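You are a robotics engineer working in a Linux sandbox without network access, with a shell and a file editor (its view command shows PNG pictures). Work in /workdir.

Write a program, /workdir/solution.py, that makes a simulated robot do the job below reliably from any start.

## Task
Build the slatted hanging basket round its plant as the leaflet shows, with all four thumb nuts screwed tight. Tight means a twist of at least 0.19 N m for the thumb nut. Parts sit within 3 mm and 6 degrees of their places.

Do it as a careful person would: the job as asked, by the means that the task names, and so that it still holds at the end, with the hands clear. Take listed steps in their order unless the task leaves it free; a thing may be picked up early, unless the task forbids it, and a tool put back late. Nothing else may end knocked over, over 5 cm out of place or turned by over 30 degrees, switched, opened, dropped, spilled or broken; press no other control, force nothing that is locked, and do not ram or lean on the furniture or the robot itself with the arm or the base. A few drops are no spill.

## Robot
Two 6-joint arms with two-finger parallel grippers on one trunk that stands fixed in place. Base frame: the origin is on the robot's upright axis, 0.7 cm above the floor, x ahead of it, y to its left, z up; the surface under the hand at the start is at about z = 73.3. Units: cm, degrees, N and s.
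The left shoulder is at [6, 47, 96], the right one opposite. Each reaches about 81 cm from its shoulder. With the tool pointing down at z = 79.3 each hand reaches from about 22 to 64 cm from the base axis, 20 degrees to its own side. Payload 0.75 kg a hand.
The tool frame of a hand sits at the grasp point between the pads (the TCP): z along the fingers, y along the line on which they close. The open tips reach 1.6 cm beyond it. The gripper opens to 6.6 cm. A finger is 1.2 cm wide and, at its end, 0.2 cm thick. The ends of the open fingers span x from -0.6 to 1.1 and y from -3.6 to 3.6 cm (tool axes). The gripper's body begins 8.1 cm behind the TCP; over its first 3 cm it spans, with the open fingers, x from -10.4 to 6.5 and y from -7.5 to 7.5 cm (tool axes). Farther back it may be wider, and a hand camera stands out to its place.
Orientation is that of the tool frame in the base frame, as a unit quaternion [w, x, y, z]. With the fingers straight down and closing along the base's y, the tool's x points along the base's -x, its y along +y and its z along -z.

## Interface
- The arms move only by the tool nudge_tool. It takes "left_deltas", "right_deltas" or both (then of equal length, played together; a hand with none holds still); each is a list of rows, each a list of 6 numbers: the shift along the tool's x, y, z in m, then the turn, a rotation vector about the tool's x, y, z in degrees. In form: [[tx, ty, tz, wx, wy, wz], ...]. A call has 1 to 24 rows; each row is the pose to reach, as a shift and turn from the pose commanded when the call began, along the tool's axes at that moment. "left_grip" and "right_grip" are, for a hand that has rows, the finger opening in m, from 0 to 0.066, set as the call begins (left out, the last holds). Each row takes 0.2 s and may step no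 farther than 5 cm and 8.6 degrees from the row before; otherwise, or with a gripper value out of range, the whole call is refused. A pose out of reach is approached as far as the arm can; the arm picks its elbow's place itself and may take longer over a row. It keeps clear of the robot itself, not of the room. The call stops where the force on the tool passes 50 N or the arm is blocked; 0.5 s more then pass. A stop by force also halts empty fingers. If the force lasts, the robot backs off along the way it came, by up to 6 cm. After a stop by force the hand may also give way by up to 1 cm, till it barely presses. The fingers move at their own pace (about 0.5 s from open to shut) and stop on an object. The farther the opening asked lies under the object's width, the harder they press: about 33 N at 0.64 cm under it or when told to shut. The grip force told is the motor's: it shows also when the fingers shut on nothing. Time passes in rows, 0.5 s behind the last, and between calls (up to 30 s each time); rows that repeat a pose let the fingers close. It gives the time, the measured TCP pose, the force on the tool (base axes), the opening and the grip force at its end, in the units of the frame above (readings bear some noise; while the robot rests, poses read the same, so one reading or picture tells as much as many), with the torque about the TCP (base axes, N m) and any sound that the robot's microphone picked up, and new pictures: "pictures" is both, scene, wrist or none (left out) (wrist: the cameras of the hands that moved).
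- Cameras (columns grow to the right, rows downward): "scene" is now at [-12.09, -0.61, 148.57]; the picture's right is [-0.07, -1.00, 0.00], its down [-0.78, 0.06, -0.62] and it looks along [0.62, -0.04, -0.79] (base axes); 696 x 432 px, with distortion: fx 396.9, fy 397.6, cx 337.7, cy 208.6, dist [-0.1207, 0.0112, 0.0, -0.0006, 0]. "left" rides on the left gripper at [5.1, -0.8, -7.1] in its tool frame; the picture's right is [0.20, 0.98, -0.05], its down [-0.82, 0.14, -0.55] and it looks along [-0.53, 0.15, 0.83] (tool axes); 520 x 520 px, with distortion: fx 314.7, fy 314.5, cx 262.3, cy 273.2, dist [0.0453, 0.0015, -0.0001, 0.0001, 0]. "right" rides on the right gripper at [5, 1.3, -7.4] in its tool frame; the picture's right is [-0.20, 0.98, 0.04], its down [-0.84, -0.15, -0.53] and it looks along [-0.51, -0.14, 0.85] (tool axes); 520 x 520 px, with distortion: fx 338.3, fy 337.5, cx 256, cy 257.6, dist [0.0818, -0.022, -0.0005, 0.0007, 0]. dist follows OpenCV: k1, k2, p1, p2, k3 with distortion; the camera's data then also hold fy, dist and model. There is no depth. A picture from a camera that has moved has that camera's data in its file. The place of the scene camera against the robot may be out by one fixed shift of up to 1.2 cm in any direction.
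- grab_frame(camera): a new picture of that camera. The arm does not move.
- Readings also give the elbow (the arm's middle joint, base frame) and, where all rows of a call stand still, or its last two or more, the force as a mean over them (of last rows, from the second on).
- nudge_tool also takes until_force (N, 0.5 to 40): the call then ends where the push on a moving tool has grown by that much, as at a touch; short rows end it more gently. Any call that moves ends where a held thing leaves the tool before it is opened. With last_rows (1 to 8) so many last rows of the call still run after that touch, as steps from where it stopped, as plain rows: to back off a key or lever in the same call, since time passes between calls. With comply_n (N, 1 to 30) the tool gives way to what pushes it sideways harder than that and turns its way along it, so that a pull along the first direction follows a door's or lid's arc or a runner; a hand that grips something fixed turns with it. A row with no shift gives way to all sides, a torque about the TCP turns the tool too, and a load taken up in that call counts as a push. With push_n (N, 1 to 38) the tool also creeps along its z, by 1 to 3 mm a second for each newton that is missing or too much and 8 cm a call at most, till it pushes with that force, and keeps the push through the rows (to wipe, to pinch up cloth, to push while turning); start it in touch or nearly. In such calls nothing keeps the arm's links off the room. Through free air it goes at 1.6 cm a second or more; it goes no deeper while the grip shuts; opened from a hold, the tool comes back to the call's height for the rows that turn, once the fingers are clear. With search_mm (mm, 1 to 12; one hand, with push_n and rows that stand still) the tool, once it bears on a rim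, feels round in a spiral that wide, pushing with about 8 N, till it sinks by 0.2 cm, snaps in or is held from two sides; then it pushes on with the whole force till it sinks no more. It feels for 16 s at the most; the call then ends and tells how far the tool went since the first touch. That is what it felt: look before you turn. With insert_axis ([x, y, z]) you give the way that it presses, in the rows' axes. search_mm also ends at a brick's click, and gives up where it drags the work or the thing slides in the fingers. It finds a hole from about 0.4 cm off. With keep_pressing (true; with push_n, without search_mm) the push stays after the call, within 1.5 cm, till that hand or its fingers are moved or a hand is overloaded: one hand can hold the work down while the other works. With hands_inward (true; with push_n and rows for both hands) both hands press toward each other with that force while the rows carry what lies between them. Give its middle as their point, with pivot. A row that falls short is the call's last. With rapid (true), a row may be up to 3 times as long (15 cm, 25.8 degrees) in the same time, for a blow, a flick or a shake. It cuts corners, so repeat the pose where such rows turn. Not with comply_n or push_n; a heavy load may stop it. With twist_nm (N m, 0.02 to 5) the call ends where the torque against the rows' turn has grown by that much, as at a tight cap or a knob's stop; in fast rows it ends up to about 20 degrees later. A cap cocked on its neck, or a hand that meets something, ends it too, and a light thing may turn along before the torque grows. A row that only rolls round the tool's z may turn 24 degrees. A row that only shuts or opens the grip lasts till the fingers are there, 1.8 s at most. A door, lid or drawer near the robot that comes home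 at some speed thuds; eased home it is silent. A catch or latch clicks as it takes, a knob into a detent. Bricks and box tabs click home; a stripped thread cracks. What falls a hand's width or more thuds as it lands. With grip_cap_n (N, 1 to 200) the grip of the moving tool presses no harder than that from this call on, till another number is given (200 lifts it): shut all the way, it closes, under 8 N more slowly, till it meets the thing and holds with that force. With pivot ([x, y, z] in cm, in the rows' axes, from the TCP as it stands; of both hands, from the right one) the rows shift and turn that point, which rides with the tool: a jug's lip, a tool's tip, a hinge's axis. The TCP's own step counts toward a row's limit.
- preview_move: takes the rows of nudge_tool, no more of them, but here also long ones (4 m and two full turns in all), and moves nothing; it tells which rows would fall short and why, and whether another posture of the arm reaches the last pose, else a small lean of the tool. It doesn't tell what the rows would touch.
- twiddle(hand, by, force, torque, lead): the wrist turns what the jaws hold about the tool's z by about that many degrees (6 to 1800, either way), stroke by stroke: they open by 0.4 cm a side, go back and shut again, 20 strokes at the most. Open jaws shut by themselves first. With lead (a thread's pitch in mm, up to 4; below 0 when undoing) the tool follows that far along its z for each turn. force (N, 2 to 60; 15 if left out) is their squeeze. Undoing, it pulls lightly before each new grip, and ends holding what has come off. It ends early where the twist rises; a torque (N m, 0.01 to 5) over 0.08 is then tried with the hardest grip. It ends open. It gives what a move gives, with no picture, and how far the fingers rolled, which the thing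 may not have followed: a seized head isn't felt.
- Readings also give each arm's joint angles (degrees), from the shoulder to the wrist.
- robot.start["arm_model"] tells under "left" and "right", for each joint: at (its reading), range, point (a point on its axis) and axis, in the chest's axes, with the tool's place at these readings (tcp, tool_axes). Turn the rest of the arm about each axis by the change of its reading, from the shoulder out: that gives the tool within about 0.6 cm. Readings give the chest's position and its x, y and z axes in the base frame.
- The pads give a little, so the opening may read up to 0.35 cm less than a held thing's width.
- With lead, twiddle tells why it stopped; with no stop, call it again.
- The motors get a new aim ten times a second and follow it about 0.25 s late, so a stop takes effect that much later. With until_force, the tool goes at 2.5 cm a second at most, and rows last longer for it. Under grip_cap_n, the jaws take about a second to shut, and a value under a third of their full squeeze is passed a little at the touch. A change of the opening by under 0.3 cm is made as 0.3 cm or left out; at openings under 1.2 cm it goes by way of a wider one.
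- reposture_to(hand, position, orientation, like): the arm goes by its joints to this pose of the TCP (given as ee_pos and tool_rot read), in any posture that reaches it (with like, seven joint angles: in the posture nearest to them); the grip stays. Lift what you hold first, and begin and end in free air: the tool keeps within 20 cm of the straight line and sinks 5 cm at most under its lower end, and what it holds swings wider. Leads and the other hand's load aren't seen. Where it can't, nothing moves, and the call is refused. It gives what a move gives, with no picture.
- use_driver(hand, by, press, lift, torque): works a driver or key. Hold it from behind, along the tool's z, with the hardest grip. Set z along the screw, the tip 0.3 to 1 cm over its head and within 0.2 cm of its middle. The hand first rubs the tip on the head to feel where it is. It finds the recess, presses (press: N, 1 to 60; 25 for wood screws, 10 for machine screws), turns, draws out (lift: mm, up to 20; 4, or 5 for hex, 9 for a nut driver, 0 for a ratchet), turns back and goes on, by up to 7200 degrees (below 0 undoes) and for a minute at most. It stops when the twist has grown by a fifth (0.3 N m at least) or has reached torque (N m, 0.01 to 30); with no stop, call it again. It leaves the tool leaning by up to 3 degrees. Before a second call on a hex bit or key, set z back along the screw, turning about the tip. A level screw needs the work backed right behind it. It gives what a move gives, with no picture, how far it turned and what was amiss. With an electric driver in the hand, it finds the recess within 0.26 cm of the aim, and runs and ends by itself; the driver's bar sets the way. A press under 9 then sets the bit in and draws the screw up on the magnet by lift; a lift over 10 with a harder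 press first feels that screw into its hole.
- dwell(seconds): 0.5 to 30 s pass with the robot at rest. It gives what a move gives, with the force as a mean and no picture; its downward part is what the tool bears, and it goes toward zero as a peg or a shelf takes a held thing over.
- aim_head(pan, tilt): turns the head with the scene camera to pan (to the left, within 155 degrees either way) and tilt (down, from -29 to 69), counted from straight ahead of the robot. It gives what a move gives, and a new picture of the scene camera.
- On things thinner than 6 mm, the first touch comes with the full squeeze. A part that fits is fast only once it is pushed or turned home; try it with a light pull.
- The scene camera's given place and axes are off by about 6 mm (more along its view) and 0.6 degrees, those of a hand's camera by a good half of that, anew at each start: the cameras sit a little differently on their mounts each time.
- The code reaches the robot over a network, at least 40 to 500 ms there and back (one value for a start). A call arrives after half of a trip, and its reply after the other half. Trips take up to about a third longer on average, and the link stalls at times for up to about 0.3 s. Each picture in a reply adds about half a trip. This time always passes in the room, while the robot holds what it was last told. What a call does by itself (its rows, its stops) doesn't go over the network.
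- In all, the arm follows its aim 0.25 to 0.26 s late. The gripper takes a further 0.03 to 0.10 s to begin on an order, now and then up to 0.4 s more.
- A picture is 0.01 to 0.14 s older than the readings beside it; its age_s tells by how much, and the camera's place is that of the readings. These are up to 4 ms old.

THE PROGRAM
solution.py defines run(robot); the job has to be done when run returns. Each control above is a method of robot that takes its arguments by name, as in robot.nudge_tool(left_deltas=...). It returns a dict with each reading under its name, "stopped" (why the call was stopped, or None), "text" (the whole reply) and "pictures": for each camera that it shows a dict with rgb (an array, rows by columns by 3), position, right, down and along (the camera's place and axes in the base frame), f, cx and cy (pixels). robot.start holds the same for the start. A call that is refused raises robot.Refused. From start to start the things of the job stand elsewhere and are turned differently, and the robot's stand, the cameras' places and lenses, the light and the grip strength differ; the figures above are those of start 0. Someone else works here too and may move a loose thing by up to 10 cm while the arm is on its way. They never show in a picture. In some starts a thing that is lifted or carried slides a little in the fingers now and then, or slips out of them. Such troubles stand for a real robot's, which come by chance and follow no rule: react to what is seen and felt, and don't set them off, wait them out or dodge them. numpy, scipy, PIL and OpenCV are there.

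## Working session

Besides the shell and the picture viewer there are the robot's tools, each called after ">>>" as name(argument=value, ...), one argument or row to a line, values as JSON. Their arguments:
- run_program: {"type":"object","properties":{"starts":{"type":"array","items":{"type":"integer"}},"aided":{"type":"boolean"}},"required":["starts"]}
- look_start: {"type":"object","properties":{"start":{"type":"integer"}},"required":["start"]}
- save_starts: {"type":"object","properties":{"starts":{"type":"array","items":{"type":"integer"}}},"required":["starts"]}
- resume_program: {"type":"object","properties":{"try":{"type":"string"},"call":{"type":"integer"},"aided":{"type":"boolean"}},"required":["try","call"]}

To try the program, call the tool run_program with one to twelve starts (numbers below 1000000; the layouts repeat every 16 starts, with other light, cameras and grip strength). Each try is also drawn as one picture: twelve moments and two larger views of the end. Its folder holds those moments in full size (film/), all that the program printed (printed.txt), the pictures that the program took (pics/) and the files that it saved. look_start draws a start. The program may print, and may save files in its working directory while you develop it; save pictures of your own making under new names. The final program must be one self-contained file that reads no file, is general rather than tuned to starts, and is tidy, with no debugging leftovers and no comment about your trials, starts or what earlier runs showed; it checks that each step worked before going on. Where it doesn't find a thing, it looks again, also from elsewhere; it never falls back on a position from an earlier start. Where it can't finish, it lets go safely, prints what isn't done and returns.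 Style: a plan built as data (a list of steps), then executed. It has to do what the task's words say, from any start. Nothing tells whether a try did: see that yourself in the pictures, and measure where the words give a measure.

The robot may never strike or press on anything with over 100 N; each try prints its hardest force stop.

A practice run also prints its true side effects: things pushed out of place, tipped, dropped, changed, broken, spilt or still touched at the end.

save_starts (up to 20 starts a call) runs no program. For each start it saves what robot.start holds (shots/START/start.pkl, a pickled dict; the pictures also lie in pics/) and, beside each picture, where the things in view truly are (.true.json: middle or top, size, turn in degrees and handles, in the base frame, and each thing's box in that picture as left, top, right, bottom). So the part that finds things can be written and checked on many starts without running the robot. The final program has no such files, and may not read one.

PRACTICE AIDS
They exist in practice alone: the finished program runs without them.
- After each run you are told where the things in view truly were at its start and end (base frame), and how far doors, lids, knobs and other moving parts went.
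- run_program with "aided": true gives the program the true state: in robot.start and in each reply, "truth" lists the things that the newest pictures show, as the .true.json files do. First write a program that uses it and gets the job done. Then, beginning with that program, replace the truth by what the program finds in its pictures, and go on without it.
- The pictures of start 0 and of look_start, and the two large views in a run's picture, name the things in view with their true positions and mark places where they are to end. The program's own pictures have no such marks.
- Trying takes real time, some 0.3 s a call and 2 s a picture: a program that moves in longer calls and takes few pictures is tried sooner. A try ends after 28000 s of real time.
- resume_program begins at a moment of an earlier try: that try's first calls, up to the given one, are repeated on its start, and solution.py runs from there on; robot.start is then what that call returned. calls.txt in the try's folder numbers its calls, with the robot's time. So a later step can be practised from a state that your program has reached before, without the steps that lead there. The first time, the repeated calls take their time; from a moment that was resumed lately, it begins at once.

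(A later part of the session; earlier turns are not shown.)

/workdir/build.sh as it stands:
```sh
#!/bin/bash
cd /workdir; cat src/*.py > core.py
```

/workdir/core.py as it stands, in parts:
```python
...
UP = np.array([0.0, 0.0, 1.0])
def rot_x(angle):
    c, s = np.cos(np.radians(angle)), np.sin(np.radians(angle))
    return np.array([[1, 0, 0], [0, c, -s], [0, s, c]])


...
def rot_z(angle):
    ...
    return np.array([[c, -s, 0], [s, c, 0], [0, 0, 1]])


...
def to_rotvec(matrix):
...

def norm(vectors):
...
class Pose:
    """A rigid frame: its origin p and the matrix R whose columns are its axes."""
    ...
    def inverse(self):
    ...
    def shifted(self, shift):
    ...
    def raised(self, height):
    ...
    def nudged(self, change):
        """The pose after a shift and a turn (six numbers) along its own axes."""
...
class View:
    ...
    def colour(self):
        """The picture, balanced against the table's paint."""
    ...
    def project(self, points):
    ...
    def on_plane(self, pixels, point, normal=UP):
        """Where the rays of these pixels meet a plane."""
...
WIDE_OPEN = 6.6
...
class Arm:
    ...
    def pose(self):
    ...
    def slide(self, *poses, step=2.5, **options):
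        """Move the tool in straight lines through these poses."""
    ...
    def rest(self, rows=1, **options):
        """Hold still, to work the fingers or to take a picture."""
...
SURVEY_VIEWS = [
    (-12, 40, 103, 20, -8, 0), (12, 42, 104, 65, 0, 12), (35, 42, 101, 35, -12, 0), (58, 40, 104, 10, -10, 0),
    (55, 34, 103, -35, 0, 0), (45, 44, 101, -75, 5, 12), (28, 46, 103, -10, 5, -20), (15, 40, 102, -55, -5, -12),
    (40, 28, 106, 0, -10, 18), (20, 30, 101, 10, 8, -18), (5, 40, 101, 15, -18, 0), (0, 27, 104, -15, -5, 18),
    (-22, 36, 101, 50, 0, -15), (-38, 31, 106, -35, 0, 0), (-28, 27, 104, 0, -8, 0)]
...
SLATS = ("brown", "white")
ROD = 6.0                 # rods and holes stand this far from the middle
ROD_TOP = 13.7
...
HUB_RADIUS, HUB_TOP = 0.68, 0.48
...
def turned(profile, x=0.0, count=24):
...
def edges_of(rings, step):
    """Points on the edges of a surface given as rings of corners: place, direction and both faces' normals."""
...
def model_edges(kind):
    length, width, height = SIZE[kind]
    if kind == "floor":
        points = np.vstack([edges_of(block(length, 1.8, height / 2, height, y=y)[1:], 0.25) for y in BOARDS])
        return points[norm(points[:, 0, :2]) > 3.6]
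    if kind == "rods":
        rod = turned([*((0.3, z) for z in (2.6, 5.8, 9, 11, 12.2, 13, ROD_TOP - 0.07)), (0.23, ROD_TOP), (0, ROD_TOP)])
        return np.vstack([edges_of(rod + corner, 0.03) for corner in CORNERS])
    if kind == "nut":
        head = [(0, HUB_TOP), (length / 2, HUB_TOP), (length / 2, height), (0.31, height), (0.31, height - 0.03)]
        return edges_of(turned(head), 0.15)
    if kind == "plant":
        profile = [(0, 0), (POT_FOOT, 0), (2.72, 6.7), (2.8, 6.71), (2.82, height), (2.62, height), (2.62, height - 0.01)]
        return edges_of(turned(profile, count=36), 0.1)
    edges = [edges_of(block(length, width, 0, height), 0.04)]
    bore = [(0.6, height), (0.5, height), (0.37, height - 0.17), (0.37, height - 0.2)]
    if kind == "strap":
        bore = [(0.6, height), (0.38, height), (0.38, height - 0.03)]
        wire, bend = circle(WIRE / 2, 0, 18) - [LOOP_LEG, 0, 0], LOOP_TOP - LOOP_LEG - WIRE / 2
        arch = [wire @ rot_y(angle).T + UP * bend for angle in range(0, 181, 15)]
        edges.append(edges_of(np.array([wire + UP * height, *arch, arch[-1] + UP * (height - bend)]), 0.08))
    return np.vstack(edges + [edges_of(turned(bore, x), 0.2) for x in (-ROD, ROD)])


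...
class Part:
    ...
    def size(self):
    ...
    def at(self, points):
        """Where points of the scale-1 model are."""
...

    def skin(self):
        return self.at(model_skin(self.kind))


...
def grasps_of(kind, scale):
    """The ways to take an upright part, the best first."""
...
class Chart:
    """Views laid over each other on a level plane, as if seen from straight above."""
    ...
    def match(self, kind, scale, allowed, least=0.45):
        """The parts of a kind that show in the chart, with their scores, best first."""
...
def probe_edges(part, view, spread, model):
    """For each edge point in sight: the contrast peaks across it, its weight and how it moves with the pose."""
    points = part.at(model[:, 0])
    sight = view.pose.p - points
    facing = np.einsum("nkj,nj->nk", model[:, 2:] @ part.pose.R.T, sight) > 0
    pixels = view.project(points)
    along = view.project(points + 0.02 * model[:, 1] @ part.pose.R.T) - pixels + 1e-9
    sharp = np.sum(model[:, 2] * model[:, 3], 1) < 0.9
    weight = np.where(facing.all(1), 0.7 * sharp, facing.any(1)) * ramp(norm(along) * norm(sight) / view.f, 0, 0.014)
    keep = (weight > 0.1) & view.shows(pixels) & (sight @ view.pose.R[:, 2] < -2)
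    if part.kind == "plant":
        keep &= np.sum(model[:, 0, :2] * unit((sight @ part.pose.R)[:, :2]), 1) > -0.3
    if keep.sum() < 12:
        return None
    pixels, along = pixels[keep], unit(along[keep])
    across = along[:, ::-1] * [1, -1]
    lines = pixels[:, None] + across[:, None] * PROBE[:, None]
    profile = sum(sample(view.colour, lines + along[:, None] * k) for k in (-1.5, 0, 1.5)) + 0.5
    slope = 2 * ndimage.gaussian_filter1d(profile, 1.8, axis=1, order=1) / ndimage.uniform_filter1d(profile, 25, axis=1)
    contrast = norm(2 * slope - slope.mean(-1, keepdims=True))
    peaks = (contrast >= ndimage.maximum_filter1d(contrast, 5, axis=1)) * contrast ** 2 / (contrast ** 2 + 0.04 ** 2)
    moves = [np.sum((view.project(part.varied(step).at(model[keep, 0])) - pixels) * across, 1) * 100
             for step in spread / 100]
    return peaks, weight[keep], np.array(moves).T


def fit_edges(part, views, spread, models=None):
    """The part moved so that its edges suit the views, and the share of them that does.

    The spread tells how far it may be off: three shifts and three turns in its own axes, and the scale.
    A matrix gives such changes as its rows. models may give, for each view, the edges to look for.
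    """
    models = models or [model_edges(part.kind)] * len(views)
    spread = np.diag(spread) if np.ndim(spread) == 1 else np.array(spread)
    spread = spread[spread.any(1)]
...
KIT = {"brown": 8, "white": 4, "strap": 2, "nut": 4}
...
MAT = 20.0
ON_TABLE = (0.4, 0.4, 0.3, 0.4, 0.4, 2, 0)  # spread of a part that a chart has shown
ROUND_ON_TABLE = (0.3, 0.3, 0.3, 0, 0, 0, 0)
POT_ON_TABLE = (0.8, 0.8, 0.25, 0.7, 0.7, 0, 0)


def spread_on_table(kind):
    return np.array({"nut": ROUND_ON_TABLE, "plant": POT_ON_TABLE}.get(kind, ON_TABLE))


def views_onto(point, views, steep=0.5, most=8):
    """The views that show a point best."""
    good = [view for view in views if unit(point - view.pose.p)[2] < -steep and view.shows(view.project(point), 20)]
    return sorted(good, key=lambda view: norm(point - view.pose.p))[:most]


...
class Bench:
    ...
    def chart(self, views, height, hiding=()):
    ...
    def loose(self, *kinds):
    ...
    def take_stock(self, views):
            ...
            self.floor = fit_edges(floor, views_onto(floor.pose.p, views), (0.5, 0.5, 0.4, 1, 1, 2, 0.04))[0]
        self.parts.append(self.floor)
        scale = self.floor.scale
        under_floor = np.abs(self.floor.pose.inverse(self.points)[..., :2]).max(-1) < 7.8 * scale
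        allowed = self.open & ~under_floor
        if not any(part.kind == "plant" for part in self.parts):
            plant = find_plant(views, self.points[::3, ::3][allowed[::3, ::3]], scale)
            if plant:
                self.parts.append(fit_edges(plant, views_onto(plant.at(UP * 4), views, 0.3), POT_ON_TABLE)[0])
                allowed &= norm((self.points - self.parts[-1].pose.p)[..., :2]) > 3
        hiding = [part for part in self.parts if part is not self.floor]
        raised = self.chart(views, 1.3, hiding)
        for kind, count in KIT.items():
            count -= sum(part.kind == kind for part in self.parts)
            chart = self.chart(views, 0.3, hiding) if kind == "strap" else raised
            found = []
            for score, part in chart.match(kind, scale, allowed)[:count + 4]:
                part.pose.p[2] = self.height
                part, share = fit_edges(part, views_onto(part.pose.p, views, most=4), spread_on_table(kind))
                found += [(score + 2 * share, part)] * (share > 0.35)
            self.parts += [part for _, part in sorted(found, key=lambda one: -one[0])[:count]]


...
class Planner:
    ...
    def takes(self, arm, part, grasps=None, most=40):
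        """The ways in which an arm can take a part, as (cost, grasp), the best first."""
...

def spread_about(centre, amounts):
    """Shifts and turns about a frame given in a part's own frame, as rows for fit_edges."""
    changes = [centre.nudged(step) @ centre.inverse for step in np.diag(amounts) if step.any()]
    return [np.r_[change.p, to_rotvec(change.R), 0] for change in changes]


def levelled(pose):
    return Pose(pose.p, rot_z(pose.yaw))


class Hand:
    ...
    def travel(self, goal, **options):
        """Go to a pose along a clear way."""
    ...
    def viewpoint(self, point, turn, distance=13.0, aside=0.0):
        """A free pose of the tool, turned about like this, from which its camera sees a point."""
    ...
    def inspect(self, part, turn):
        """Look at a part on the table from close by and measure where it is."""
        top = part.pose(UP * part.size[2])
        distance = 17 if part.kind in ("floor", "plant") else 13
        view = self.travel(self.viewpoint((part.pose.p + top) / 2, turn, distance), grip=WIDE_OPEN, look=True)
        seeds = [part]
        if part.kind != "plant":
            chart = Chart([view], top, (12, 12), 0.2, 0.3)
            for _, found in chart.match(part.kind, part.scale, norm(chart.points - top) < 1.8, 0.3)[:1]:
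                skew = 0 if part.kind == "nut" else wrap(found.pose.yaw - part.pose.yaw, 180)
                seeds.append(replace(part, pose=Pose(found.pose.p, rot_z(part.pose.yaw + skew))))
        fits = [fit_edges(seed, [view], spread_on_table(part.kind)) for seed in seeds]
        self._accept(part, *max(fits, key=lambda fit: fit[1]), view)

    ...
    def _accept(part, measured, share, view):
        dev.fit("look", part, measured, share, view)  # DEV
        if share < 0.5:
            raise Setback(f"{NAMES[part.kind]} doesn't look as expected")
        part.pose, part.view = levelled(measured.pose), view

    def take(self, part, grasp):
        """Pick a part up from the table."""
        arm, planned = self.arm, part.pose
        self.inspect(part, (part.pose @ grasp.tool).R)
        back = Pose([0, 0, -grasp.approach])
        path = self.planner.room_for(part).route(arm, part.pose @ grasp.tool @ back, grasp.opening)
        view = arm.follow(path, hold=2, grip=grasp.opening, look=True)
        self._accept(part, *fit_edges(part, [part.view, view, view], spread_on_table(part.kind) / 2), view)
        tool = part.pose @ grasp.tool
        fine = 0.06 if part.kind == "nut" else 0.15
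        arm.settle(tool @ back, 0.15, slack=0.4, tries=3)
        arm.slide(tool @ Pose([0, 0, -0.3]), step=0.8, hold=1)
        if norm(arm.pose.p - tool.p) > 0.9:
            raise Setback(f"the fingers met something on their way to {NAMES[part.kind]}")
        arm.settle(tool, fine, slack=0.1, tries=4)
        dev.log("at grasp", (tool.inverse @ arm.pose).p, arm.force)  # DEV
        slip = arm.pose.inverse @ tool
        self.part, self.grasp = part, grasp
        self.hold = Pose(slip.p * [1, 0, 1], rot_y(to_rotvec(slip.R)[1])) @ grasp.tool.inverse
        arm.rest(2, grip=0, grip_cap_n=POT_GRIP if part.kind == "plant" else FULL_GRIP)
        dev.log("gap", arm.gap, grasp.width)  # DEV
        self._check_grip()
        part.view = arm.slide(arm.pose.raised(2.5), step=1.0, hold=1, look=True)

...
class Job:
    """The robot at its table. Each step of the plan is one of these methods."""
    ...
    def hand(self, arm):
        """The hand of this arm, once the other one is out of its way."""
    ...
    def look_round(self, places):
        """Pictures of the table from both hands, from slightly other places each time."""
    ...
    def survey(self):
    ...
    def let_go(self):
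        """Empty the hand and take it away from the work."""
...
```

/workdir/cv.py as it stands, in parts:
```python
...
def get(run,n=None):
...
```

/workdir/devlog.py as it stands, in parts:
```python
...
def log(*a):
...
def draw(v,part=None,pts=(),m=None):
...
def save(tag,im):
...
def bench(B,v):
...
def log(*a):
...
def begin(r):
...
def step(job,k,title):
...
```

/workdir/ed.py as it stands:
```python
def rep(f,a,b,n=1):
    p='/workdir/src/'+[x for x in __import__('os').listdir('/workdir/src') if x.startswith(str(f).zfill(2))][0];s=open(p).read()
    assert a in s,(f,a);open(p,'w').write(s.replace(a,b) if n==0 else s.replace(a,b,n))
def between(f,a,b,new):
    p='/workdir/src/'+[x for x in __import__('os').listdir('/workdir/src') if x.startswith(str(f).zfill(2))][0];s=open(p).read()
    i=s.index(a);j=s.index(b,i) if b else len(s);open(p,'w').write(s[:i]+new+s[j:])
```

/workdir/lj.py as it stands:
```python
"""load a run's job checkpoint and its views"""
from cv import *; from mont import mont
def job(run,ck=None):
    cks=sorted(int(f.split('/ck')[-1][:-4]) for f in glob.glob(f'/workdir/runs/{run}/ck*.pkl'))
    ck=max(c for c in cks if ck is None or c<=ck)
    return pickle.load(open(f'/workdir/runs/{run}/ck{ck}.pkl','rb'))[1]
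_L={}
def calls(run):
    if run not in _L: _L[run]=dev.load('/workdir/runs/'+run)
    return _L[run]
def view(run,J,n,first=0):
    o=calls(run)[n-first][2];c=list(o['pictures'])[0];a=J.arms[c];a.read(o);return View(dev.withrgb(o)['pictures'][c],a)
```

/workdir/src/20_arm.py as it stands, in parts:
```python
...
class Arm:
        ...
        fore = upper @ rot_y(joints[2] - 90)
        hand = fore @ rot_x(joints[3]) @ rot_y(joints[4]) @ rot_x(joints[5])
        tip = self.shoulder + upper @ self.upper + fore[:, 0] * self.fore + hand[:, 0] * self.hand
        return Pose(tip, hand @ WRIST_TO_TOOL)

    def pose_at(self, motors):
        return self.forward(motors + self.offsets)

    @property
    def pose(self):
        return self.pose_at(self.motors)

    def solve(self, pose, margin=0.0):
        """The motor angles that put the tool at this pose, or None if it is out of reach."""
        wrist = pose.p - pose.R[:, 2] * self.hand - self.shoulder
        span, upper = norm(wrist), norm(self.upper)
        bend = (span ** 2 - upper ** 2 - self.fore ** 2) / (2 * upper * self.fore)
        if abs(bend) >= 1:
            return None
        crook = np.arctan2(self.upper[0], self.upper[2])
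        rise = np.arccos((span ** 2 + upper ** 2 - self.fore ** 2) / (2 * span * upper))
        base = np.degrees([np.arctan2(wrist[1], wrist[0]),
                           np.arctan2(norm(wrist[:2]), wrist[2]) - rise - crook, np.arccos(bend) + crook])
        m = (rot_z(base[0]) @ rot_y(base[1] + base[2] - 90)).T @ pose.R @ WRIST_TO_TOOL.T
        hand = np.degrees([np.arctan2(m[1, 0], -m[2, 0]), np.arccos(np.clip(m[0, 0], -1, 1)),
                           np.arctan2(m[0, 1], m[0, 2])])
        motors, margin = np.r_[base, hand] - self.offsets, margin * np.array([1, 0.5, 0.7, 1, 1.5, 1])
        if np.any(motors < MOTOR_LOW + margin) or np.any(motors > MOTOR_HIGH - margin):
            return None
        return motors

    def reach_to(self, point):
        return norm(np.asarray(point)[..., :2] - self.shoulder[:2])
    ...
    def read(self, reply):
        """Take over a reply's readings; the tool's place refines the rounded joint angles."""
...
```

```bash
cd /workdir && python - <<'E'
from ed import *
rep(60,'POT_ON_TABLE = (0.8, 0.8, 0.25, 0.7, 0.7, 0, 0)','POT_ON_TABLE = (0.8, 0.8, 0.25, 2, 2, 0, 0)')
rep(80,'part.pose, part.view = levelled(measured.pose), view','part.pose, part.view = measured.pose if part.kind == "plant" else levelled(measured.pose), view')
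E
./build.sh; cat > xd.py <<'E'
"""drop experiment"""
from core import *; import core, devlog as dev, pickle
def run(robot):
    robot=dev.begin(robot);J=Job(robot);J.survey();J.bench.site=J.bench.floor.pose
    dice=np.random.default_rng(1);res=[]
    for part in J.bench.loose('strap')+J.bench.loose('nut')+J.bench.loose('brown','white')[::2]:
        out=''
        for k in range(5 if part.kind in('strap','nut') else 3):
            ways=[(c,a,g) for a in J.arms.values() for c,g in J.planner.takes(a,part,[g for g in grasps_of(part.kind,part.scale) if g.builds],most=6)[:1]]
            if not ways: out+='?';break
            c,a,g=min(ways,key=lambda w:w[0])
            try:
                H=J.hand(a);H.take(part,g);h=dice.uniform(3,9)
                a.slide(a.pose.raised(h-2.5),hold=1);v=a.rest(3,grip=g.opening+1,look=True);H.part=None;out+=' %.0f'%h
                top=part.pose(UP*part.size[2]);v=H.travel(H.viewpoint(top,a.pose.R,15),grip=WIDE_OPEN,look=True);dev.save('drop',dev.draw(v))
                ch=Chart([v],top,(14,14),.2,.3);f=ch.match(part.kind,part.scale,norm(ch.points-top)<4,.3)
                if not f: out+='!';break
                m,s=fit_edges(f[0][1],[v],spread_on_table(part.kind));out+='(%.1f %.2f)'%(norm(m.pose.p-part.pose.p),s)
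                if s<.7: out+='!';break
                part.pose=levelled(m.pose)
            except Setback as e:
                out+=' S';dev.log(e);J.let_go();break
        print(part.kind,out,robot.n)
    J.let_go();pickle.dump((1,J),open(f'ck{robot.n}.pkl','wb'));print('ck',robot.n)
    J.look_round(SURVEY_VIEWS[::2])
E
cat > solution.py <<'E'
import sys; sys.path.insert(0,'/workdir')
from xd import run
E
```

```text
(no output)
```

>>> run_program(
  starts=[0,9,13],
)

```text
start 0: the program ran to its end; ended at 793 s after 371 calls; force stops 0; side effects: sb nut was dropped, not set down; picture: runs/024_start0/film.png
truly, at the start (base frame, cm): slatted basket floor middle [48.2, 10.2, 79.8], turned -89.0 degrees; potted calibrachoa middle [33.5, 14.4, 81.3], turned 159.0 degrees; brown slat middle [39.0, 26.7, 74.0], turned -9.0 degrees; brown slat middle [58.1, -8.2, 74.0], turned -104.0 degrees; brown slat middle [37.6, -19.4, 74.0], turned 33.0 degrees; brown slat middle [32.4, -12.4, 74.0], turned -172.0 degrees; white slat middle [37.7, 41.1, 74.0], turned -3.0 degrees; white slat middle [41.2, -6.8, 74.0], turned 175.0 degrees; white slat middle [56.0, 37.8, 74.0], turned -13.0 degrees; white slat middle [42.5, 58.4, 74.0], turned 103.0 degrees; brown slat middle [53.7, 55.0, 74.0], turned -21.0 degrees; brown slat middle [36.9, 31.9, 74.0], turned -6.0 degrees; brown slat middle [32.8, -39.2, 74.0], turned -176.0 degrees; brown slat middle [51.6, -29.1, 74.0], turned 17.0 degrees; hanger strap middle [52.8, 28.6, 75.5], turned -95.0 degrees; hanger strap middle [64.5, 8.1, 75.5], turned 32.0 degrees
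truly, at the end (base frame, cm): slatted basket floor middle [48.2, 10.2, 79.8], turned -89.0 degrees; potted calibrachoa middle [33.5, 14.4, 81.3], turned 159.0 degrees; brown slat middle [39.0, 26.7, 74.0], turned -9.0 degrees; brown slat middle [58.3, -8.3, 74.0], turned -99.0 degrees; brown slat middle [37.8, -19.2, 74.0], turned 31.0 degrees; brown slat middle [33.5, -13.9, 74.1], turned -179.0 degrees; white slat middle [37.9, 40.8, 74.0], turned -1.0 degrees; white slat middle [41.2, -6.8, 74.0], turned 175.0 degrees; white slat middle [56.0, 37.8, 74.0], turned -13.0 degrees; white slat middle [42.4, 56.8, 74.0], turned 104.0 degrees; brown slat middle [53.7, 55.0, 74.0], turned -21.0 degrees; brown slat middle [36.6, 31.2, 74.1], turned -30.0 degrees; brown slat middle [32.8, -39.2, 74.0], turned -176.0 degrees; brown slat middle [51.6, -29.1, 74.0], turned 17.0 degrees; hanger strap middle [47.9, 29.3, 73.8], turned -94.0 degrees; hanger strap middle [64.5, 8.1, 75.5], turned 32.0 degrees
strap ? 36
strap  6(3.2 0.39)! 46
nut  9(0.2 0.79) 4(0.3 0.83) 9(0.2 0.79) 5(2.1 0.83) 6(0.1 0.80) 102
nut  8(1.2 0.82) 5(0.1 0.78) 6(0.1 0.80) 3(3.5 0.60)! 150
nut ? 150
nut  8(0.9 0.81) 6(0.1 0.81) 5(0.3 0.79) 8! 204
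brown  5(0.2 0.86) 6(0.4 0.89) 4(0.4 0.85) 242
brown  5(1.8 0.45)! 252
brown  4(0.9 0.44)! 265
brown  5(0.5 0.78) 8(0.3 0.78) 5(0.3 0.80) 299
white  6(0.1 0.83) 9(0.1 0.83) 9(0.1 0.85) 330
white  7(0.2 0.86) S 355
ck 355

start 9: the program ran to its end; ended at 589 s after 282 calls; force stops 0; side effects: sb slat was dropped, not set down; picture: runs/024_start9/film.png
truly, at the start (base frame, cm): slatted basket floor middle [41.9, -12.9, 82.0], turned -81.0 degrees; potted calibrachoa middle [59.0, -20.4, 83.5], turned 81.0 degrees; brown slat middle [51.6, -52.0, 75.6], turned -3.0 degrees; brown slat middle [32.3, 20.0, 75.6], turned 164.0 degrees; brown slat middle [41.4, 13.2, 75.6], turned -11.0 degrees; brown slat middle [41.0, -30.7, 75.6], turned -15.0 degrees; white slat middle [34.9, 1.0, 75.6], turned 26.0 degrees; white slat middle [38.9, -37.1, 75.6], turned -21.0 degrees; white slat middle [55.2, -34.6, 75.6], turned -122.0 degrees; white slat middle [35.7, 6.7, 75.6], turned -166.0 degrees; brown slat middle [33.9, 35.0, 75.6], turned 170.0 degrees; brown slat middle [34.5, -50.9, 75.6], turned 132.0 degrees; brown slat middle [58.3, 15.9, 75.6], turned 95.0 degrees; brown slat middle [42.4, -25.8, 75.6], turned -3.0 degrees; hanger strap middle [64.6, -6.6, 77.2], turned 105.0 degrees; hanger strap middle [71.5, -29.7, 77.2], turned 54.0 degrees
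truly, at the end (base frame, cm): slatted basket floor middle [41.9, -12.9, 82.0], turned -81.0 degrees; potted calibrachoa middle [59.0, -20.4, 83.5], turned 81.0 degrees; brown slat middle [51.6, -52.0, 75.6], turned -3.0 degrees; brown slat middle [32.3, 20.0, 75.6], turned 164.0 degrees; brown slat middle [41.4, 13.2, 75.6], turned -11.0 degrees; brown slat middle [40.9, -31.0, 75.6], turned -12.0 degrees; white slat middle [34.9, 1.0, 75.6], turned 26.0 degrees; white slat middle [39.0, -36.6, 75.6], turned -19.0 degrees; white slat middle [55.2, -34.6, 75.6], turned -122.0 degrees; white slat middle [34.4, 7.4, 75.7], turned -175.0 degrees; brown slat middle [33.9, 35.0, 75.6], turned 170.0 degrees; brown slat middle [34.2, -51.0, 75.6], turned 126.0 degrees; brown slat middle [56.5, 15.8, 75.7], turned 94.0 degrees; brown slat middle [43.6, -26.5, 75.6], turned -2.0 degrees; hanger strap middle [64.6, -6.6, 77.2], turned 105.0 degrees; hanger strap middle [71.5, -29.7, 77.2], turned 54.0 degrees
strap ? 37
strap ? 37
nut ? 37
nut ? 37
nut  6(0.7 0.81) 9(0.5 0.79) 4(0.5 0.79) 9(3.7 0.79) 5(1.2 0.70) 93
nut ? 93
brown  6(0.1 0.84) 8(1.8 0.38)! 116
brown  5(0.2 0.87) 6(0.3 0.85) 3(0.1 0.84) 148
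brown  8(0.3 0.81) S 173
brown  5(0.2 0.84) 8(0.7 0.83) 5(0.5 0.70) 204
white  6(0.1 0.85) 4(0.4 0.81) 5(0.1 0.85) 234
white  4(1.7 0.75) 5(0.7 0.46)! 263
ck 266

start 13: the program ran to its end; ended at 633 s after 312 calls; force stops 0; side effects: none; picture: runs/024_start13/film.png
truly, at the start (base frame, cm): slatted basket floor middle [46.3, -17.8, 81.4], turned 110.0 degrees; potted calibrachoa middle [34.0, -21.6, 82.9], turned -20.0 degrees; brown slat middle [44.1, -3.3, 74.9], turned -175.0 degrees; brown slat middle [37.7, -30.6, 74.9], turned 2.0 degrees; brown slat middle [60.5, -37.7, 74.9], turned -154.0 degrees; brown slat middle [39.8, -38.7, 74.9], turned 5.0 degrees; white slat middle [36.2, 29.7, 74.9], turned -166.0 degrees; white slat middle [65.3, 15.2, 74.9], turned -81.0 degrees; white slat middle [54.0, 26.3, 74.9], turned -12.0 degrees; white slat middle [44.5, -33.8, 74.9], turned -177.0 degrees; brown slat middle [40.7, 10.8, 74.9], turned -157.0 degrees; brown slat middle [34.8, -57.8, 74.9], turned -91.0 degrees; brown slat middle [38.7, 3.9, 74.9], turned -164.0 degrees; brown slat middle [53.0, -61.6, 74.9], turned 108.0 degrees; hanger strap middle [60.3, 1.1, 76.6], turned -158.0 degrees; hanger strap middle [47.3, -47.5, 76.6], turned -9.0 degrees
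truly, at the end (base frame, cm): slatted basket floor middle [46.3, -17.8, 81.4], turned 110.0 degrees; potted calibrachoa middle [34.0, -21.6, 82.9], turned -20.0 degrees; brown slat middle [43.3, -2.6, 74.9], turned -169.0 degrees; brown slat middle [37.7, -30.6, 74.9], turned 2.0 degrees; brown slat middle [60.5, -37.7, 74.9], turned -154.0 degrees; brown slat middle [39.8, -38.7, 74.9], turned 5.0 degrees; white slat middle [36.8, 30.2, 74.9], turned -172.0 degrees; white slat middle [65.3, 15.2, 74.9], turned -81.0 degrees; white slat middle [54.0, 26.3, 74.9], turned -12.0 degrees; white slat middle [44.5, -33.8, 74.9], turned -177.0 degrees; brown slat middle [40.8, 10.8, 74.9], turned -157.0 degrees; brown slat middle [35.1, -57.6, 74.9], turned -84.0 degrees; brown slat middle [38.7, 3.6, 74.9], turned -150.0 degrees; brown slat middle [53.0, -61.6, 74.9], turned 108.0 degrees; hanger strap middle [60.3, 1.1, 76.6], turned -158.0 degrees; hanger strap middle [48.1, -47.4, 76.6], turned -10.0 degrees
strap  6(0.1 0.91) 9(0.6 0.92) 4(0.2 0.89) 9(0.2 0.90) 5(0.2 0.93) 89
strap ? 89
nut  6(2.6 0.74) S 107
nut ? 107
nut ? 107
nut  8(0.3 0.90) S 126
brown  5(0.2 0.83) 6(0.3 0.83) 3(0.1 0.85) 163
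brown  8(0.9 0.85) 6(0.2 0.85) 5(0.1 0.70) 195
brown  8(0.2 0.88) 5(0.1 0.85) 6(0.3 0.84) 226
brown  4(0.3 0.75) 5(0.4 0.84) 4(0.1 0.81) 260
white ? 260
white  5(0.2 0.85) 8(0.8 0.85) 5(0.6 0.83) 293
ck 296
```

```bash
cd /workdir && grep -v "look\|at grasp\|gap" runs/024_*/log.txt | cut -c1-170; ls runs/024_start0/d/*drop* | tr '\n' ' ' | sed 's/runs\/024_start0\/d\///g'; python mont.py 3 r 0.8 runs/024_start0/d/0046_drop.jpg runs/024_start0/d/0150_drop.jpg runs/024_start0/d/0204_drop.jpg runs/024_start0/d/0252_drop.jpg runs/024_start9/d/0093_drop.jpg runs/024_start9/d/0263_drop.jpg
```

```text
runs/024_start0/log.txt:[36] bench 73.11 0.93 fpbbbbbbbbwwwwssnnnn
runs/024_start0/log.txt:[350] the left arm was stopped: stopped in row 3 (left hand): the held thing left the tool; the commanded pose is now the measured one
runs/024_start13/log.txt:[36] bench 74.07 1.04 fpbbbbbbbbwwwwssnnnn
runs/024_start9/log.txt:[37] bench 74.36 1.03 fpbbbbbbbbwwwwssnnnn
runs/024_start9/log.txt:[167] the right arm was stopped: stopped in row 3 (right hand): the held thing left the tool; the commanded pose is now the measured one
0046_drop.jpg 0058_drop.jpg 0068_drop.jpg 0081_drop.jpg 0093_drop.jpg 0102_drop.jpg 0116_drop.jpg 0127_drop.jpg 0138_drop.jpg 0150_drop.jpg 0163_drop.jpg 0177_drop.jpg 0191_drop.jpg 0204_drop.jpg 0218_drop.jpg 0229_drop.jpg 0242_drop.jpg 0252_drop.jpg 0265_drop.jpg 0278_drop.jpg 0288_drop.jpg 0299_drop.jpg 0311_drop.jpg 0321_drop.jpg 0330_drop.jpg 0343_drop.jpg 
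```

View /workdir/tmp/m.jpg

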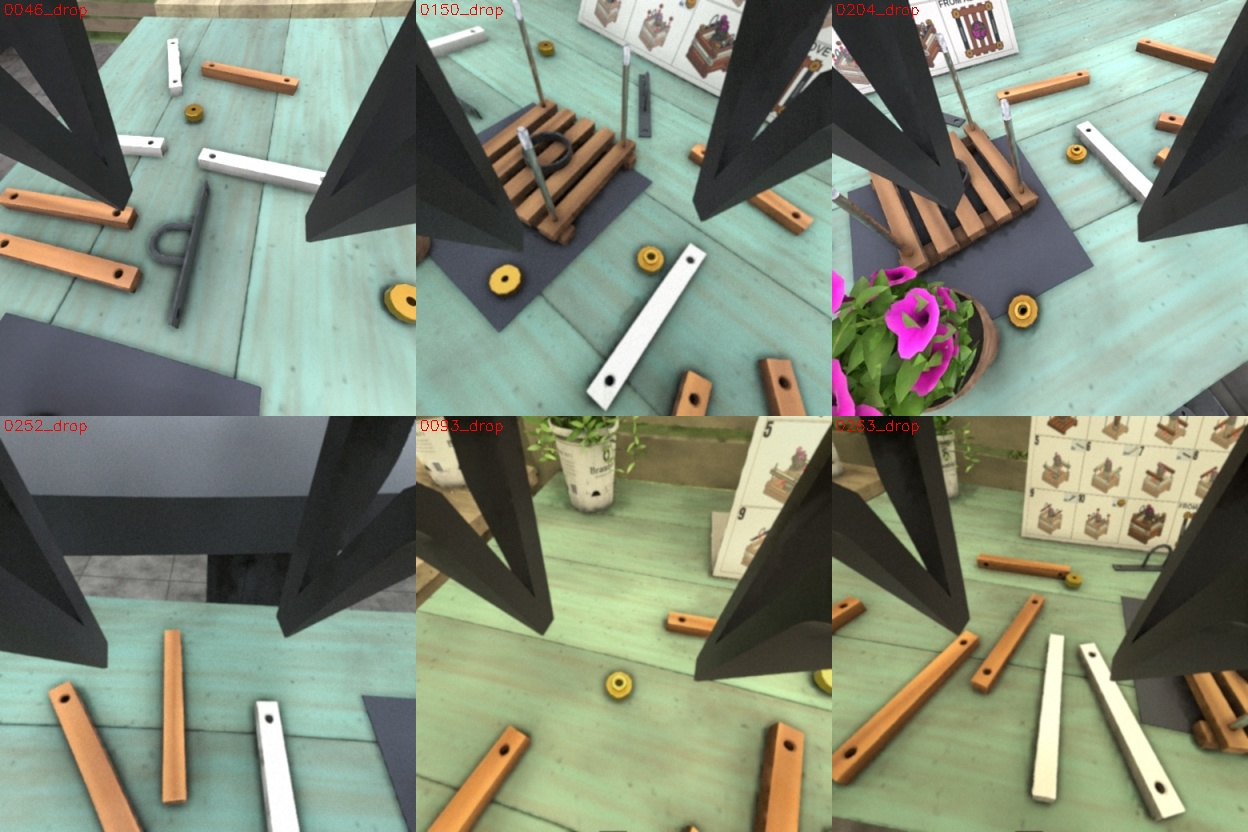

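```bash
cd /workdir && python - <<'E'
from ed import *
rep(40,'''        return edges_of(turned(head), 0.15)
''','''        hub = [(0.31, 0.03), (0.31, 0), (HUB_RADIUS, 0), (HUB_RADIUS, HUB_TOP)]
        return np.vstack([edges_of(turned(head), 0.15), edges_of(turned(hub), 0.15)])
''')
rep(50,'''    if keep.sum() < 12:''','''    if part.kind == "nut":
        keep &= (model[:, 0, 2] > HUB_TOP - 0.01) | (sight @ part.pose.R[:, 2] < 0)
    if keep.sum() < 12:''')
between(40,'''    @property
    def upright(self):''','''    def skin(self):''','''    @property
    def tilt(self):
        """Which way it lies: 0 if it is upright, else one of the tilts in TOPPLED."""
        angle = np.degrees(np.arccos(np.clip(self.pose.R[2, 2], -1, 1)))
        return min((0, *TOPPLED.get(self.kind, ())), key=lambda tilt: abs(tilt - angle))

    @property
    def foot(self):
        """The place under its middle."""
        return np.r_[self.pose(UP * self.size[2] / 2)[:2], self.skin()[:, 2].min()]

    def lying(self, foot, yaw, tilt):
        """A copy that lies at this place, tilted about its length."""
        moved = replace(self, pose=Pose(foot, rot_z(yaw) @ rot_x(tilt)))
        return replace(self, pose=moved.pose.shifted(foot - moved.foot))

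''')
rep(40,'''ROD = 6.0 ''','''# The tilts at which a fallen part may lie, each with the tilt at which it is set down to right it.
TOPPLED = {"brown": {90: 40}, "white": {90: 40}, "strap": {99: 40}, "nut": {180: 90, 90: 0}}
ROD = 6.0 ''')
between(60,'def spread_on_table(kind):','def views_onto','''def fit_on_table(part, views, doubt=1.0):
    """Like fit_edges, for a part that lies on the table about where it is thought to."""
    amounts = np.array({"nut": ROUND_ON_TABLE, "plant": POT_ON_TABLE}.get(part.kind, ON_TABLE)) * doubt
    if part.kind == "nut" and part.tilt == 90:
        amounts[5] = 12 * doubt
    return fit_edges(part, views, spread_about(part.pose.inverse @ Pose(part.foot, rot_z(part.pose.yaw)), amounts))


def fits_by_tilt(part, views):
    out = {}
    for tilt in (0, *TOPPLED.get(part.kind, ())):
        turns = [0] if tilt % 180 == 0 else range(0, 360, 30 if part.kind == "nut" else 180)
        out[tilt] = max((fit_on_table(part.lying(part.foot, part.pose.yaw + turn, tilt), views) for turn in turns), key=lambda fit: fit[1])
    return out


''')
rep(60,'''ON_TABLE = (0.4, 0.4, 0.3, 0.4, 0.4, 2, 0)  # spread''','''ON_TABLE = (0.4, 0.4, 0.3, 0.4, 0.4, 2)     # spread''')
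rep(60,'(0.3, 0.3, 0.3, 0, 0, 0, 0)','(0.3, 0.3, 0.3, 0, 0, 0)')
rep(60,'(0.8, 0.8, 0.25, 2, 2, 0, 0)','(0.8, 0.8, 0.25, 2, 2, 0)')
rep(60,'fit_edges(plant, views_onto(plant.at(UP * 4), views, 0.3), POT_ON_TABLE)','fit_on_table(plant, views_onto(plant.at(UP * 4), views, 0.3))')
rep(60,'fit_edges(part, views_onto(part.pose.p, views, most=4), spread_on_table(kind))','fit_on_table(part, views_onto(part.pose.p, views, most=4))')
between(80,'def spread_about','def levelled','')
rep(50,'''def fit_edges(part,''','''def spread_about(centre, amounts):
    """Shifts and turns about a frame given in a part's own frame, as rows for fit_edges."""
    changes = [centre.nudged(step) @ centre.inverse for step in np.diag(amounts) if step.any()]
    return [np.r_[change.p, to_rotvec(change.R), 0] for change in changes]


def fit_edges(part,''')
rep(80,'fit_edges(seed, [view], spread_on_table(part.kind))','fit_on_table(seed, [view])')
rep(80,'fit_edges(part, [part.view, view, view], spread_on_table(part.kind) / 2)','fit_on_table(part, [part.view, view, view], 0.5)')
E
./build.sh; cat > t20.py <<'E'
from lj import *
for run,ck in (('024_start0',355),('024_start9',266)):
    J=job(run,ck);B=J.bench;V=[view(run,J,n) for n in range(ck+1,len(calls(run))) if calls(run)[n][2]['pictures']]
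    allowed=B.open&~(np.abs(B.floor.pose.inverse(B.points)[...,:2]).max(-1)<7.8*B.floor.scale)
    hid=[p for p in B.parts if p.kind=='plant'];raised=B.chart(V,1.3,hid);low=B.chart(V,.3,hid)
    if ck==355: cv2.imwrite('tmp/m.jpg',cv2.resize((np.vstack([low.colour[40:200,150:600],raised.colour[40:200,150:600]])[::-1,::-1,::-1]*170).clip(0,255).astype(np.uint8),None,fx=2.5,fy=2.5))
    for kind,count in KIT.items():
        for score,p in (low if kind=='strap' else raised).match(kind,B.floor.scale,allowed,.25)[:count+3]:
            p.pose.p[2]=B.height;f=fits_by_tilt(p,views_onto(p.pose.p,V,most=4))
            print(run[-1],kind,round(score,2),p.pose.p[:2],{t:round(x[1],2) for t,x in f.items()})
E
python t20.py
```

```text
0 brown 0.97 [ 38.1 -19.3] {0: 0.9, 90: 0.75}
0 brown 0.96 [ 51.9 -29.2] {0: 0.84, 90: 0.77}
0 brown 0.96 [54.  55.1] {0: 0.86, 90: 0.82}
0 brown 0.96 [ 33.6 -13.9] {0: 0.61, 90: 0.83}
0 brown 0.94 [ 33.  -39.4] {0: 0.8, 90: 0.66}
0 brown 0.9 [58.5 -8.5] {0: 0.96, 90: 0.83}
0 brown 0.89 [39.3 26.6] {0: 0.74, 90: 0.63}
0 brown 0.86 [36.9 31.4] {0: 0.55, 90: 0.76}
0 brown 0.31 [55.8  9.5] {0: 0.37, 90: 0.35}
0 brown 0.3 [ 36.3 -18.1] {0: 0.3, 90: 0.35}
0 brown 0.29 [35.4 29.9] {0: 0.29, 90: 0.35}
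0 white 0.95 [38.1 41. ] {0: 0.72, 90: 0.52}
0 white 0.87 [56.4 38. ] {0: 0.81, 90: 0.58}
0 white 0.87 [41.4 -7. ] {0: 0.77, 90: 0.63}
0 white 0.86 [42.6 57.2] {0: 0.82, 90: 0.68}
0 strap 0.92 [64.5  8. ] {0: 0.83, 99: 0.46}
0 strap 0.73 [47.1  1.7] {0: 0.33, 99: 0.27}
0 strap 0.62 [49.5 20. ] {0: 0.28, 99: 0.28}
0 strap 0.56 [39.6  4.7] {0: 0.24, 99: 0.29}
0 strap 0.55 [39.3 16.7] {0: 0.24, 99: 0.25}
0 nut 0.97 [46.5 48.8] {0: 0.86, 180: 0.55, 90: 0.62}
0 nut 0.59 [65.1 26. ] {0: 0.97, 180: 0.71, 90: 0.67}
0 nut 0.53 [45.  -3.7] {0: 0.84, 180: 0.7, 90: 0.67}
0 nut 0.32 [ 87.3 -56.2] {0: 0.34, 180: 0.38, 90: 0.39}
0 nut 0.3 [35.4 76.4] {0: 0.0, 180: 0.0, 90: 0.0}
0 nut 0.3 [ 87.6 -52.3] {0: 0.37, 180: 0.4, 90: 0.38}
0 nut 0.27 [33.6  8.9] {0: 0.5, 180: 0.37, 90: 0.5}
9 brown 0.97 [32.1 20. ] {0: 0.8, 90: 0.72}
9 brown 0.96 [ 40.8 -31. ] {0: 0.76, 90: 0.68}
9 brown 0.96 [41.4 13.1] {0: 0.85, 90: 0.82}
9 brown 0.95 [33.6 35. ] {0: 0.8, 90: 0.67}
9 brown 0.95 [ 34.5 -51.1] {0: 0.76, 90: 0.73}
9 brown 0.91 [ 43.5 -26.5] {0: 0.78, 90: 0.62}
9 brown 0.9 [56.4 16.1] {0: 0.67, 90: 0.84}
9 brown 0.88 [ 51.6 -51.7] {0: 0.88, 90: 0.73}
9 brown 0.4 [39.9 15.8] {0: 0.34, 90: 0.32}
9 brown 0.37 [32.4 17.6] {0: 0.29, 90: 0.32}
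9 brown 0.34 [ 42.  -29.2] {0: 0.38, 90: 0.37}
9 white 0.9 [ 39.3 -36.7] {0: 0.83, 90: 0.62}
9 white 0.84 [ 55.5 -34.3] {0: 0.78, 90: 0.61}
9 white 0.78 [34.8  1.1] {0: 0.76, 90: 0.57}
9 white 0.71 [34.5  7.4] {0: 0.47, 90: 0.64}
9 white 0.29 [ 48.  -38.2] {0: 0.26, 90: 0.29}
9 white 0.27 [67.8  4.4] {0: 0.21, 90: 0.23}
9 white 0.26 [ 58.8 -25.3] {0: 0.31, 90: 0.3}
9 strap 0.93 [ 71.1 -29.8] {0: 0.89, 99: 0.41}
9 strap 0.89 [64.5 -6.7] {0: 0.87, 99: 0.45}
9 strap 0.57 [41.7 -3.1] {0: 0.29, 99: 0.29}
9 strap 0.55 [52.2 -7.3] {0: 0.2, 99: 0.24}
9 strap 0.53 [ 54.3 -34. ] {0: 0.33, 99: 0.35}
9 nut 1.0 [56.7 -7. ] {0: 0.95, 180: 0.75, 90: 0.68}
9 nut 0.99 [ 66.6 -18.1] {0: 0.71, 180: 0.65, 90: 0.62}
9 nut 0.98 [55.2  7.4] {0: 0.92, 180: 0.74, 90: 0.67}
9 nut 0.97 [47.7 26.6] {0: 0.81, 180: 0.86, 90: 0.64}
9 nut 0.3 [ 45.6 -51.7] {0: 0.47, 180: 0.44, 90: 0.6}
```

View /workdir/tmp/m.jpg

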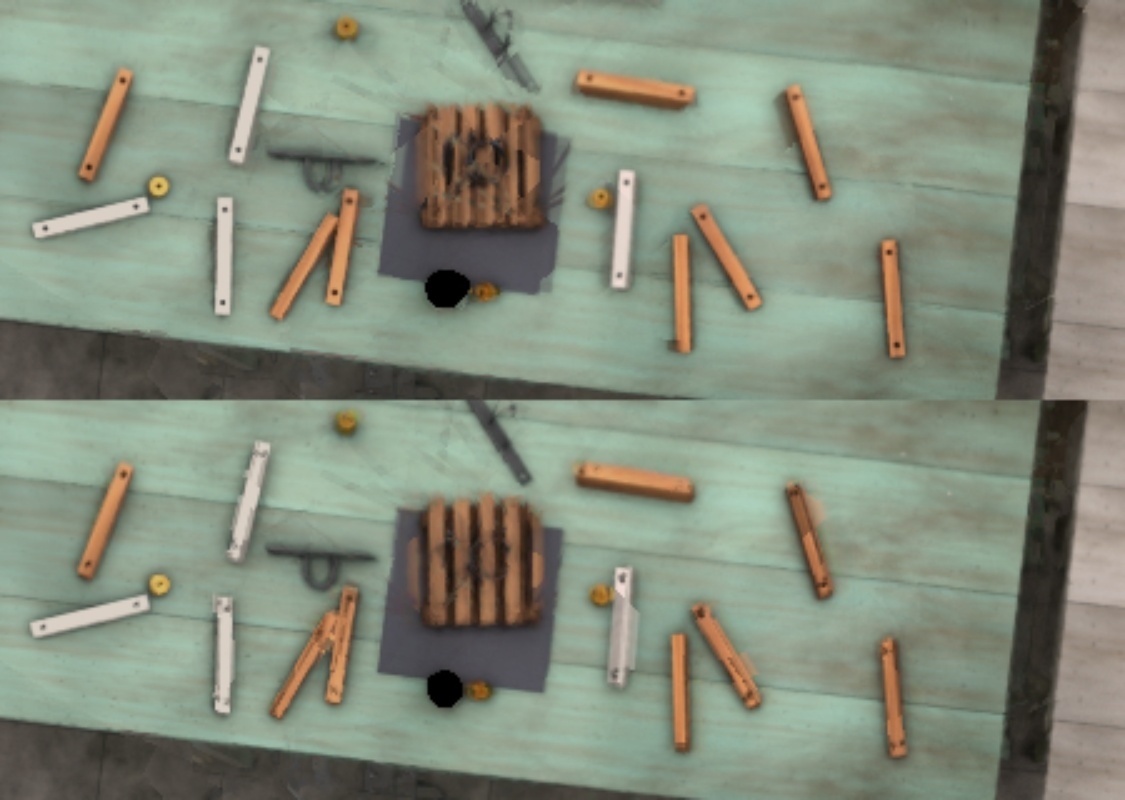

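```bash
cd /workdir && cat > t21.py <<'E'
from lj import *
import re
run,ck='024_start0',355
J=job(run,ck);B=J.bench;V=[view(run,J,n) for n in range(ck+1,len(calls(run))) if calls(run)[n][2]['pictures']]
def show(tag,p,h,r):
    c=Chart(V,[*p,B.height+h],(r,r),.3,.45).colour.reshape(-1,3)+.02;R,G,Bl=c.T
    print(tag,*[f'{n} {np.percentile(x,[10,50,90])}' for n,x in (('r',R),('g',G),('warm',(R-Bl)/R),('yel',(G-Bl)/np.maximum(R-Bl,.01)),('mint',1-(R+Bl)/2/G))])
show('nut dn',(33.6,8.9),1.3,.6);show('nut dn',(45,-3.7),1.3,.6);show('nut up',(46.5,48.8),1.3,.6);show('nut up',(65.1,26),1.3,.6)
show('brown',(38.1,-19.3),1.3,.6);show('brown side',(33.6,-13.9),.3,.6);show('strap top',(48.8,29.3),.3,.3);show('strap',(64.5,8),.3,.3);show('table',(45,35),.3,.6)
allowed=B.open&~(np.abs(B.floor.pose.inverse(B.points)[...,:2]).max(-1)<7.8*B.floor.scale)
print([(round(s,2),p.pose.p[:2].round().tolist()) for s,p in B.chart(V,.3).match('strap',B.floor.scale,allowed,.2)[:12]])
def close(run,n,kind,J):
    v=view(run,J,n);B=J.bench;top=v.on_plane(v.project(v.tool([-3,0,14]))[None],UP*(B.height+SIZE[kind][2]))[0]
    ch=Chart([v],top,(14,14),.2,.3);f=ch.match(kind,B.floor.scale,norm(ch.points-top)<(6 if kind!='nut' or '024' in run else 3),.15)
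    if not f: return None
    p=f[0][1];return round(f[0][0],2),[round(x[1],2) for x in fits_by_tilt(p,[v]).values()]
for run,n,k in (('024_start0',46,'strap'),('024_start0',150,'nut'),('024_start0',204,'nut'),('024_start9',93,'nut'),('024_start0',252,'brown'),('024_start0',265,'brown'),('024_start9',116,'brown'),('024_start9',263,'white')):
    print(run,n,k,close(run,n,k,job(run)))
for run in ('023_start64','023_start66','023_start71','023_start75','023_start79'):
    J=job(run,50);print(run,[close(run,int(n),'nut',J) for n in re.findall(r'\[(\d+)\] look nut',open(f'runs/{run}/log.txt').read())[::2][:4]])
E
python t21.py
```

```text
nut dn r [0.7  0.81 0.89] g [0.44 0.5  0.57] warm [0.02 0.52 0.7 ] yel [-14.6    0.24   0.46] mint [-0.43 -0.19 -0.04]
nut dn r [0.87 0.99 1.11] g [0.7  0.78 0.85] warm [0.38 0.6  0.71] yel [0.59 0.62 0.72] mint [0.07 0.09 0.12]
nut up r [1.   1.29 1.3 ] g [0.83 1.1  1.14] warm [0.52 0.53 0.59] yel [0.7  0.74 0.76] mint [0.14 0.15 0.16]
nut up r [0.69 0.96 1.02] g [0.6  0.69 0.78] warm [0.6  0.64 0.69] yel [0.57 0.61 0.76] mint [0.06 0.11 0.17]
brown r [1.14 1.22 1.29] g [0.75 0.82 0.89] warm [0.53 0.55 0.56] yel [0.37 0.39 0.42] mint [-0.11 -0.09 -0.06]
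brown side r [0.68 1.26 1.31] g [0.46 0.8  0.85] warm [0.56 0.59 0.6 ] yel [0.4  0.41 0.43] mint [-0.09 -0.08 -0.06]
strap top r [0.56 0.58 0.61] g [0.62 0.64 0.66] warm [0.   0.01 0.03] yel [3.9  6.67 7.5 ] mint [0.09 0.1  0.11]
strap r [0.41 0.42 0.44] g [0.41 0.42 0.44] warm [-0.02  0.    0.  ] yel [-0.83  0.    0.83] mint [-0.02  0.    0.02]
table r [0.89 0.91 0.91] g [0.99 1.01 1.03] warm [-0.01  0.01  0.02] yel [ 5.48 10.83 10.83] mint [0.1  0.11 0.11]
[(0.92, [64.0, 8.0]), (0.74, [47.0, 2.0]), (0.62, [49.0, 20.0]), (0.57, [42.0, 18.0]), (0.56, [39.0, 7.0]), (0.52, [50.0, 29.0]), (0.52, [39.0, 13.0]), (0.51, [41.0, 21.0]), (0.49, [39.0, 3.0]), (0.49, [37.0, 5.0]), (0.43, [38.0, 18.0]), (0.31, [56.0, 17.0])]
024_start0 46 strap (0.54, [0.37, 0.76])
024_start0 150 nut (0.39, [0.64, 0.81, 0.64])
024_start0 204 nut (0.4, [0.73, 0.81, 0.67])
024_start9 93 nut (0.97, [0.68, 0.81, 0.6])
024_start0 252 brown (0.92, [0.46, 0.87])
024_start0 265 brown (0.91, [0.82, 0.69])
024_start9 116 brown (0.93, [0.39, 0.84])
024_start9 263 white (0.85, [0.49, 0.88])
023_start64 [(0.99, [0.79, 0.4, 0.59]), (0.94, [0.71, 0.83, 0.66]), (0.96, [1.0, 0.62, 0.55]), (0.98, [0.79, 0.45, 0.61])]
023_start66 [(0.97, [0.87, 0.41, 0.5]), (0.97, [1.0, 0.6, 0.54]), (0.97, [0.9, 0.42, 0.5]), (0.97, [0.88, 0.45, 0.52])]
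023_start71 [(0.98, [0.91, 0.48, 0.6]), (0.91, [0.78, 0.48, 0.56]), (0.98, [0.84, 0.45, 0.51]), (0.97, [0.88, 0.44, 0.51])]
023_start75 [(0.95, [0.89, 0.46, 0.57]), (0.69, [0.47, 0.31, 0.54]), (1.0, [0.94, 0.52, 0.58]), (0.99, [0.9, 0.44, 0.49])]
023_start79 [(0.96, [0.82, 0.41, 0.55]), (0.98, [0.89, 0.43, 0.61]), (0.78, [0.95, 0.51, 0.58]), (0.98, [0.93, 0.47, 0.51])]
```

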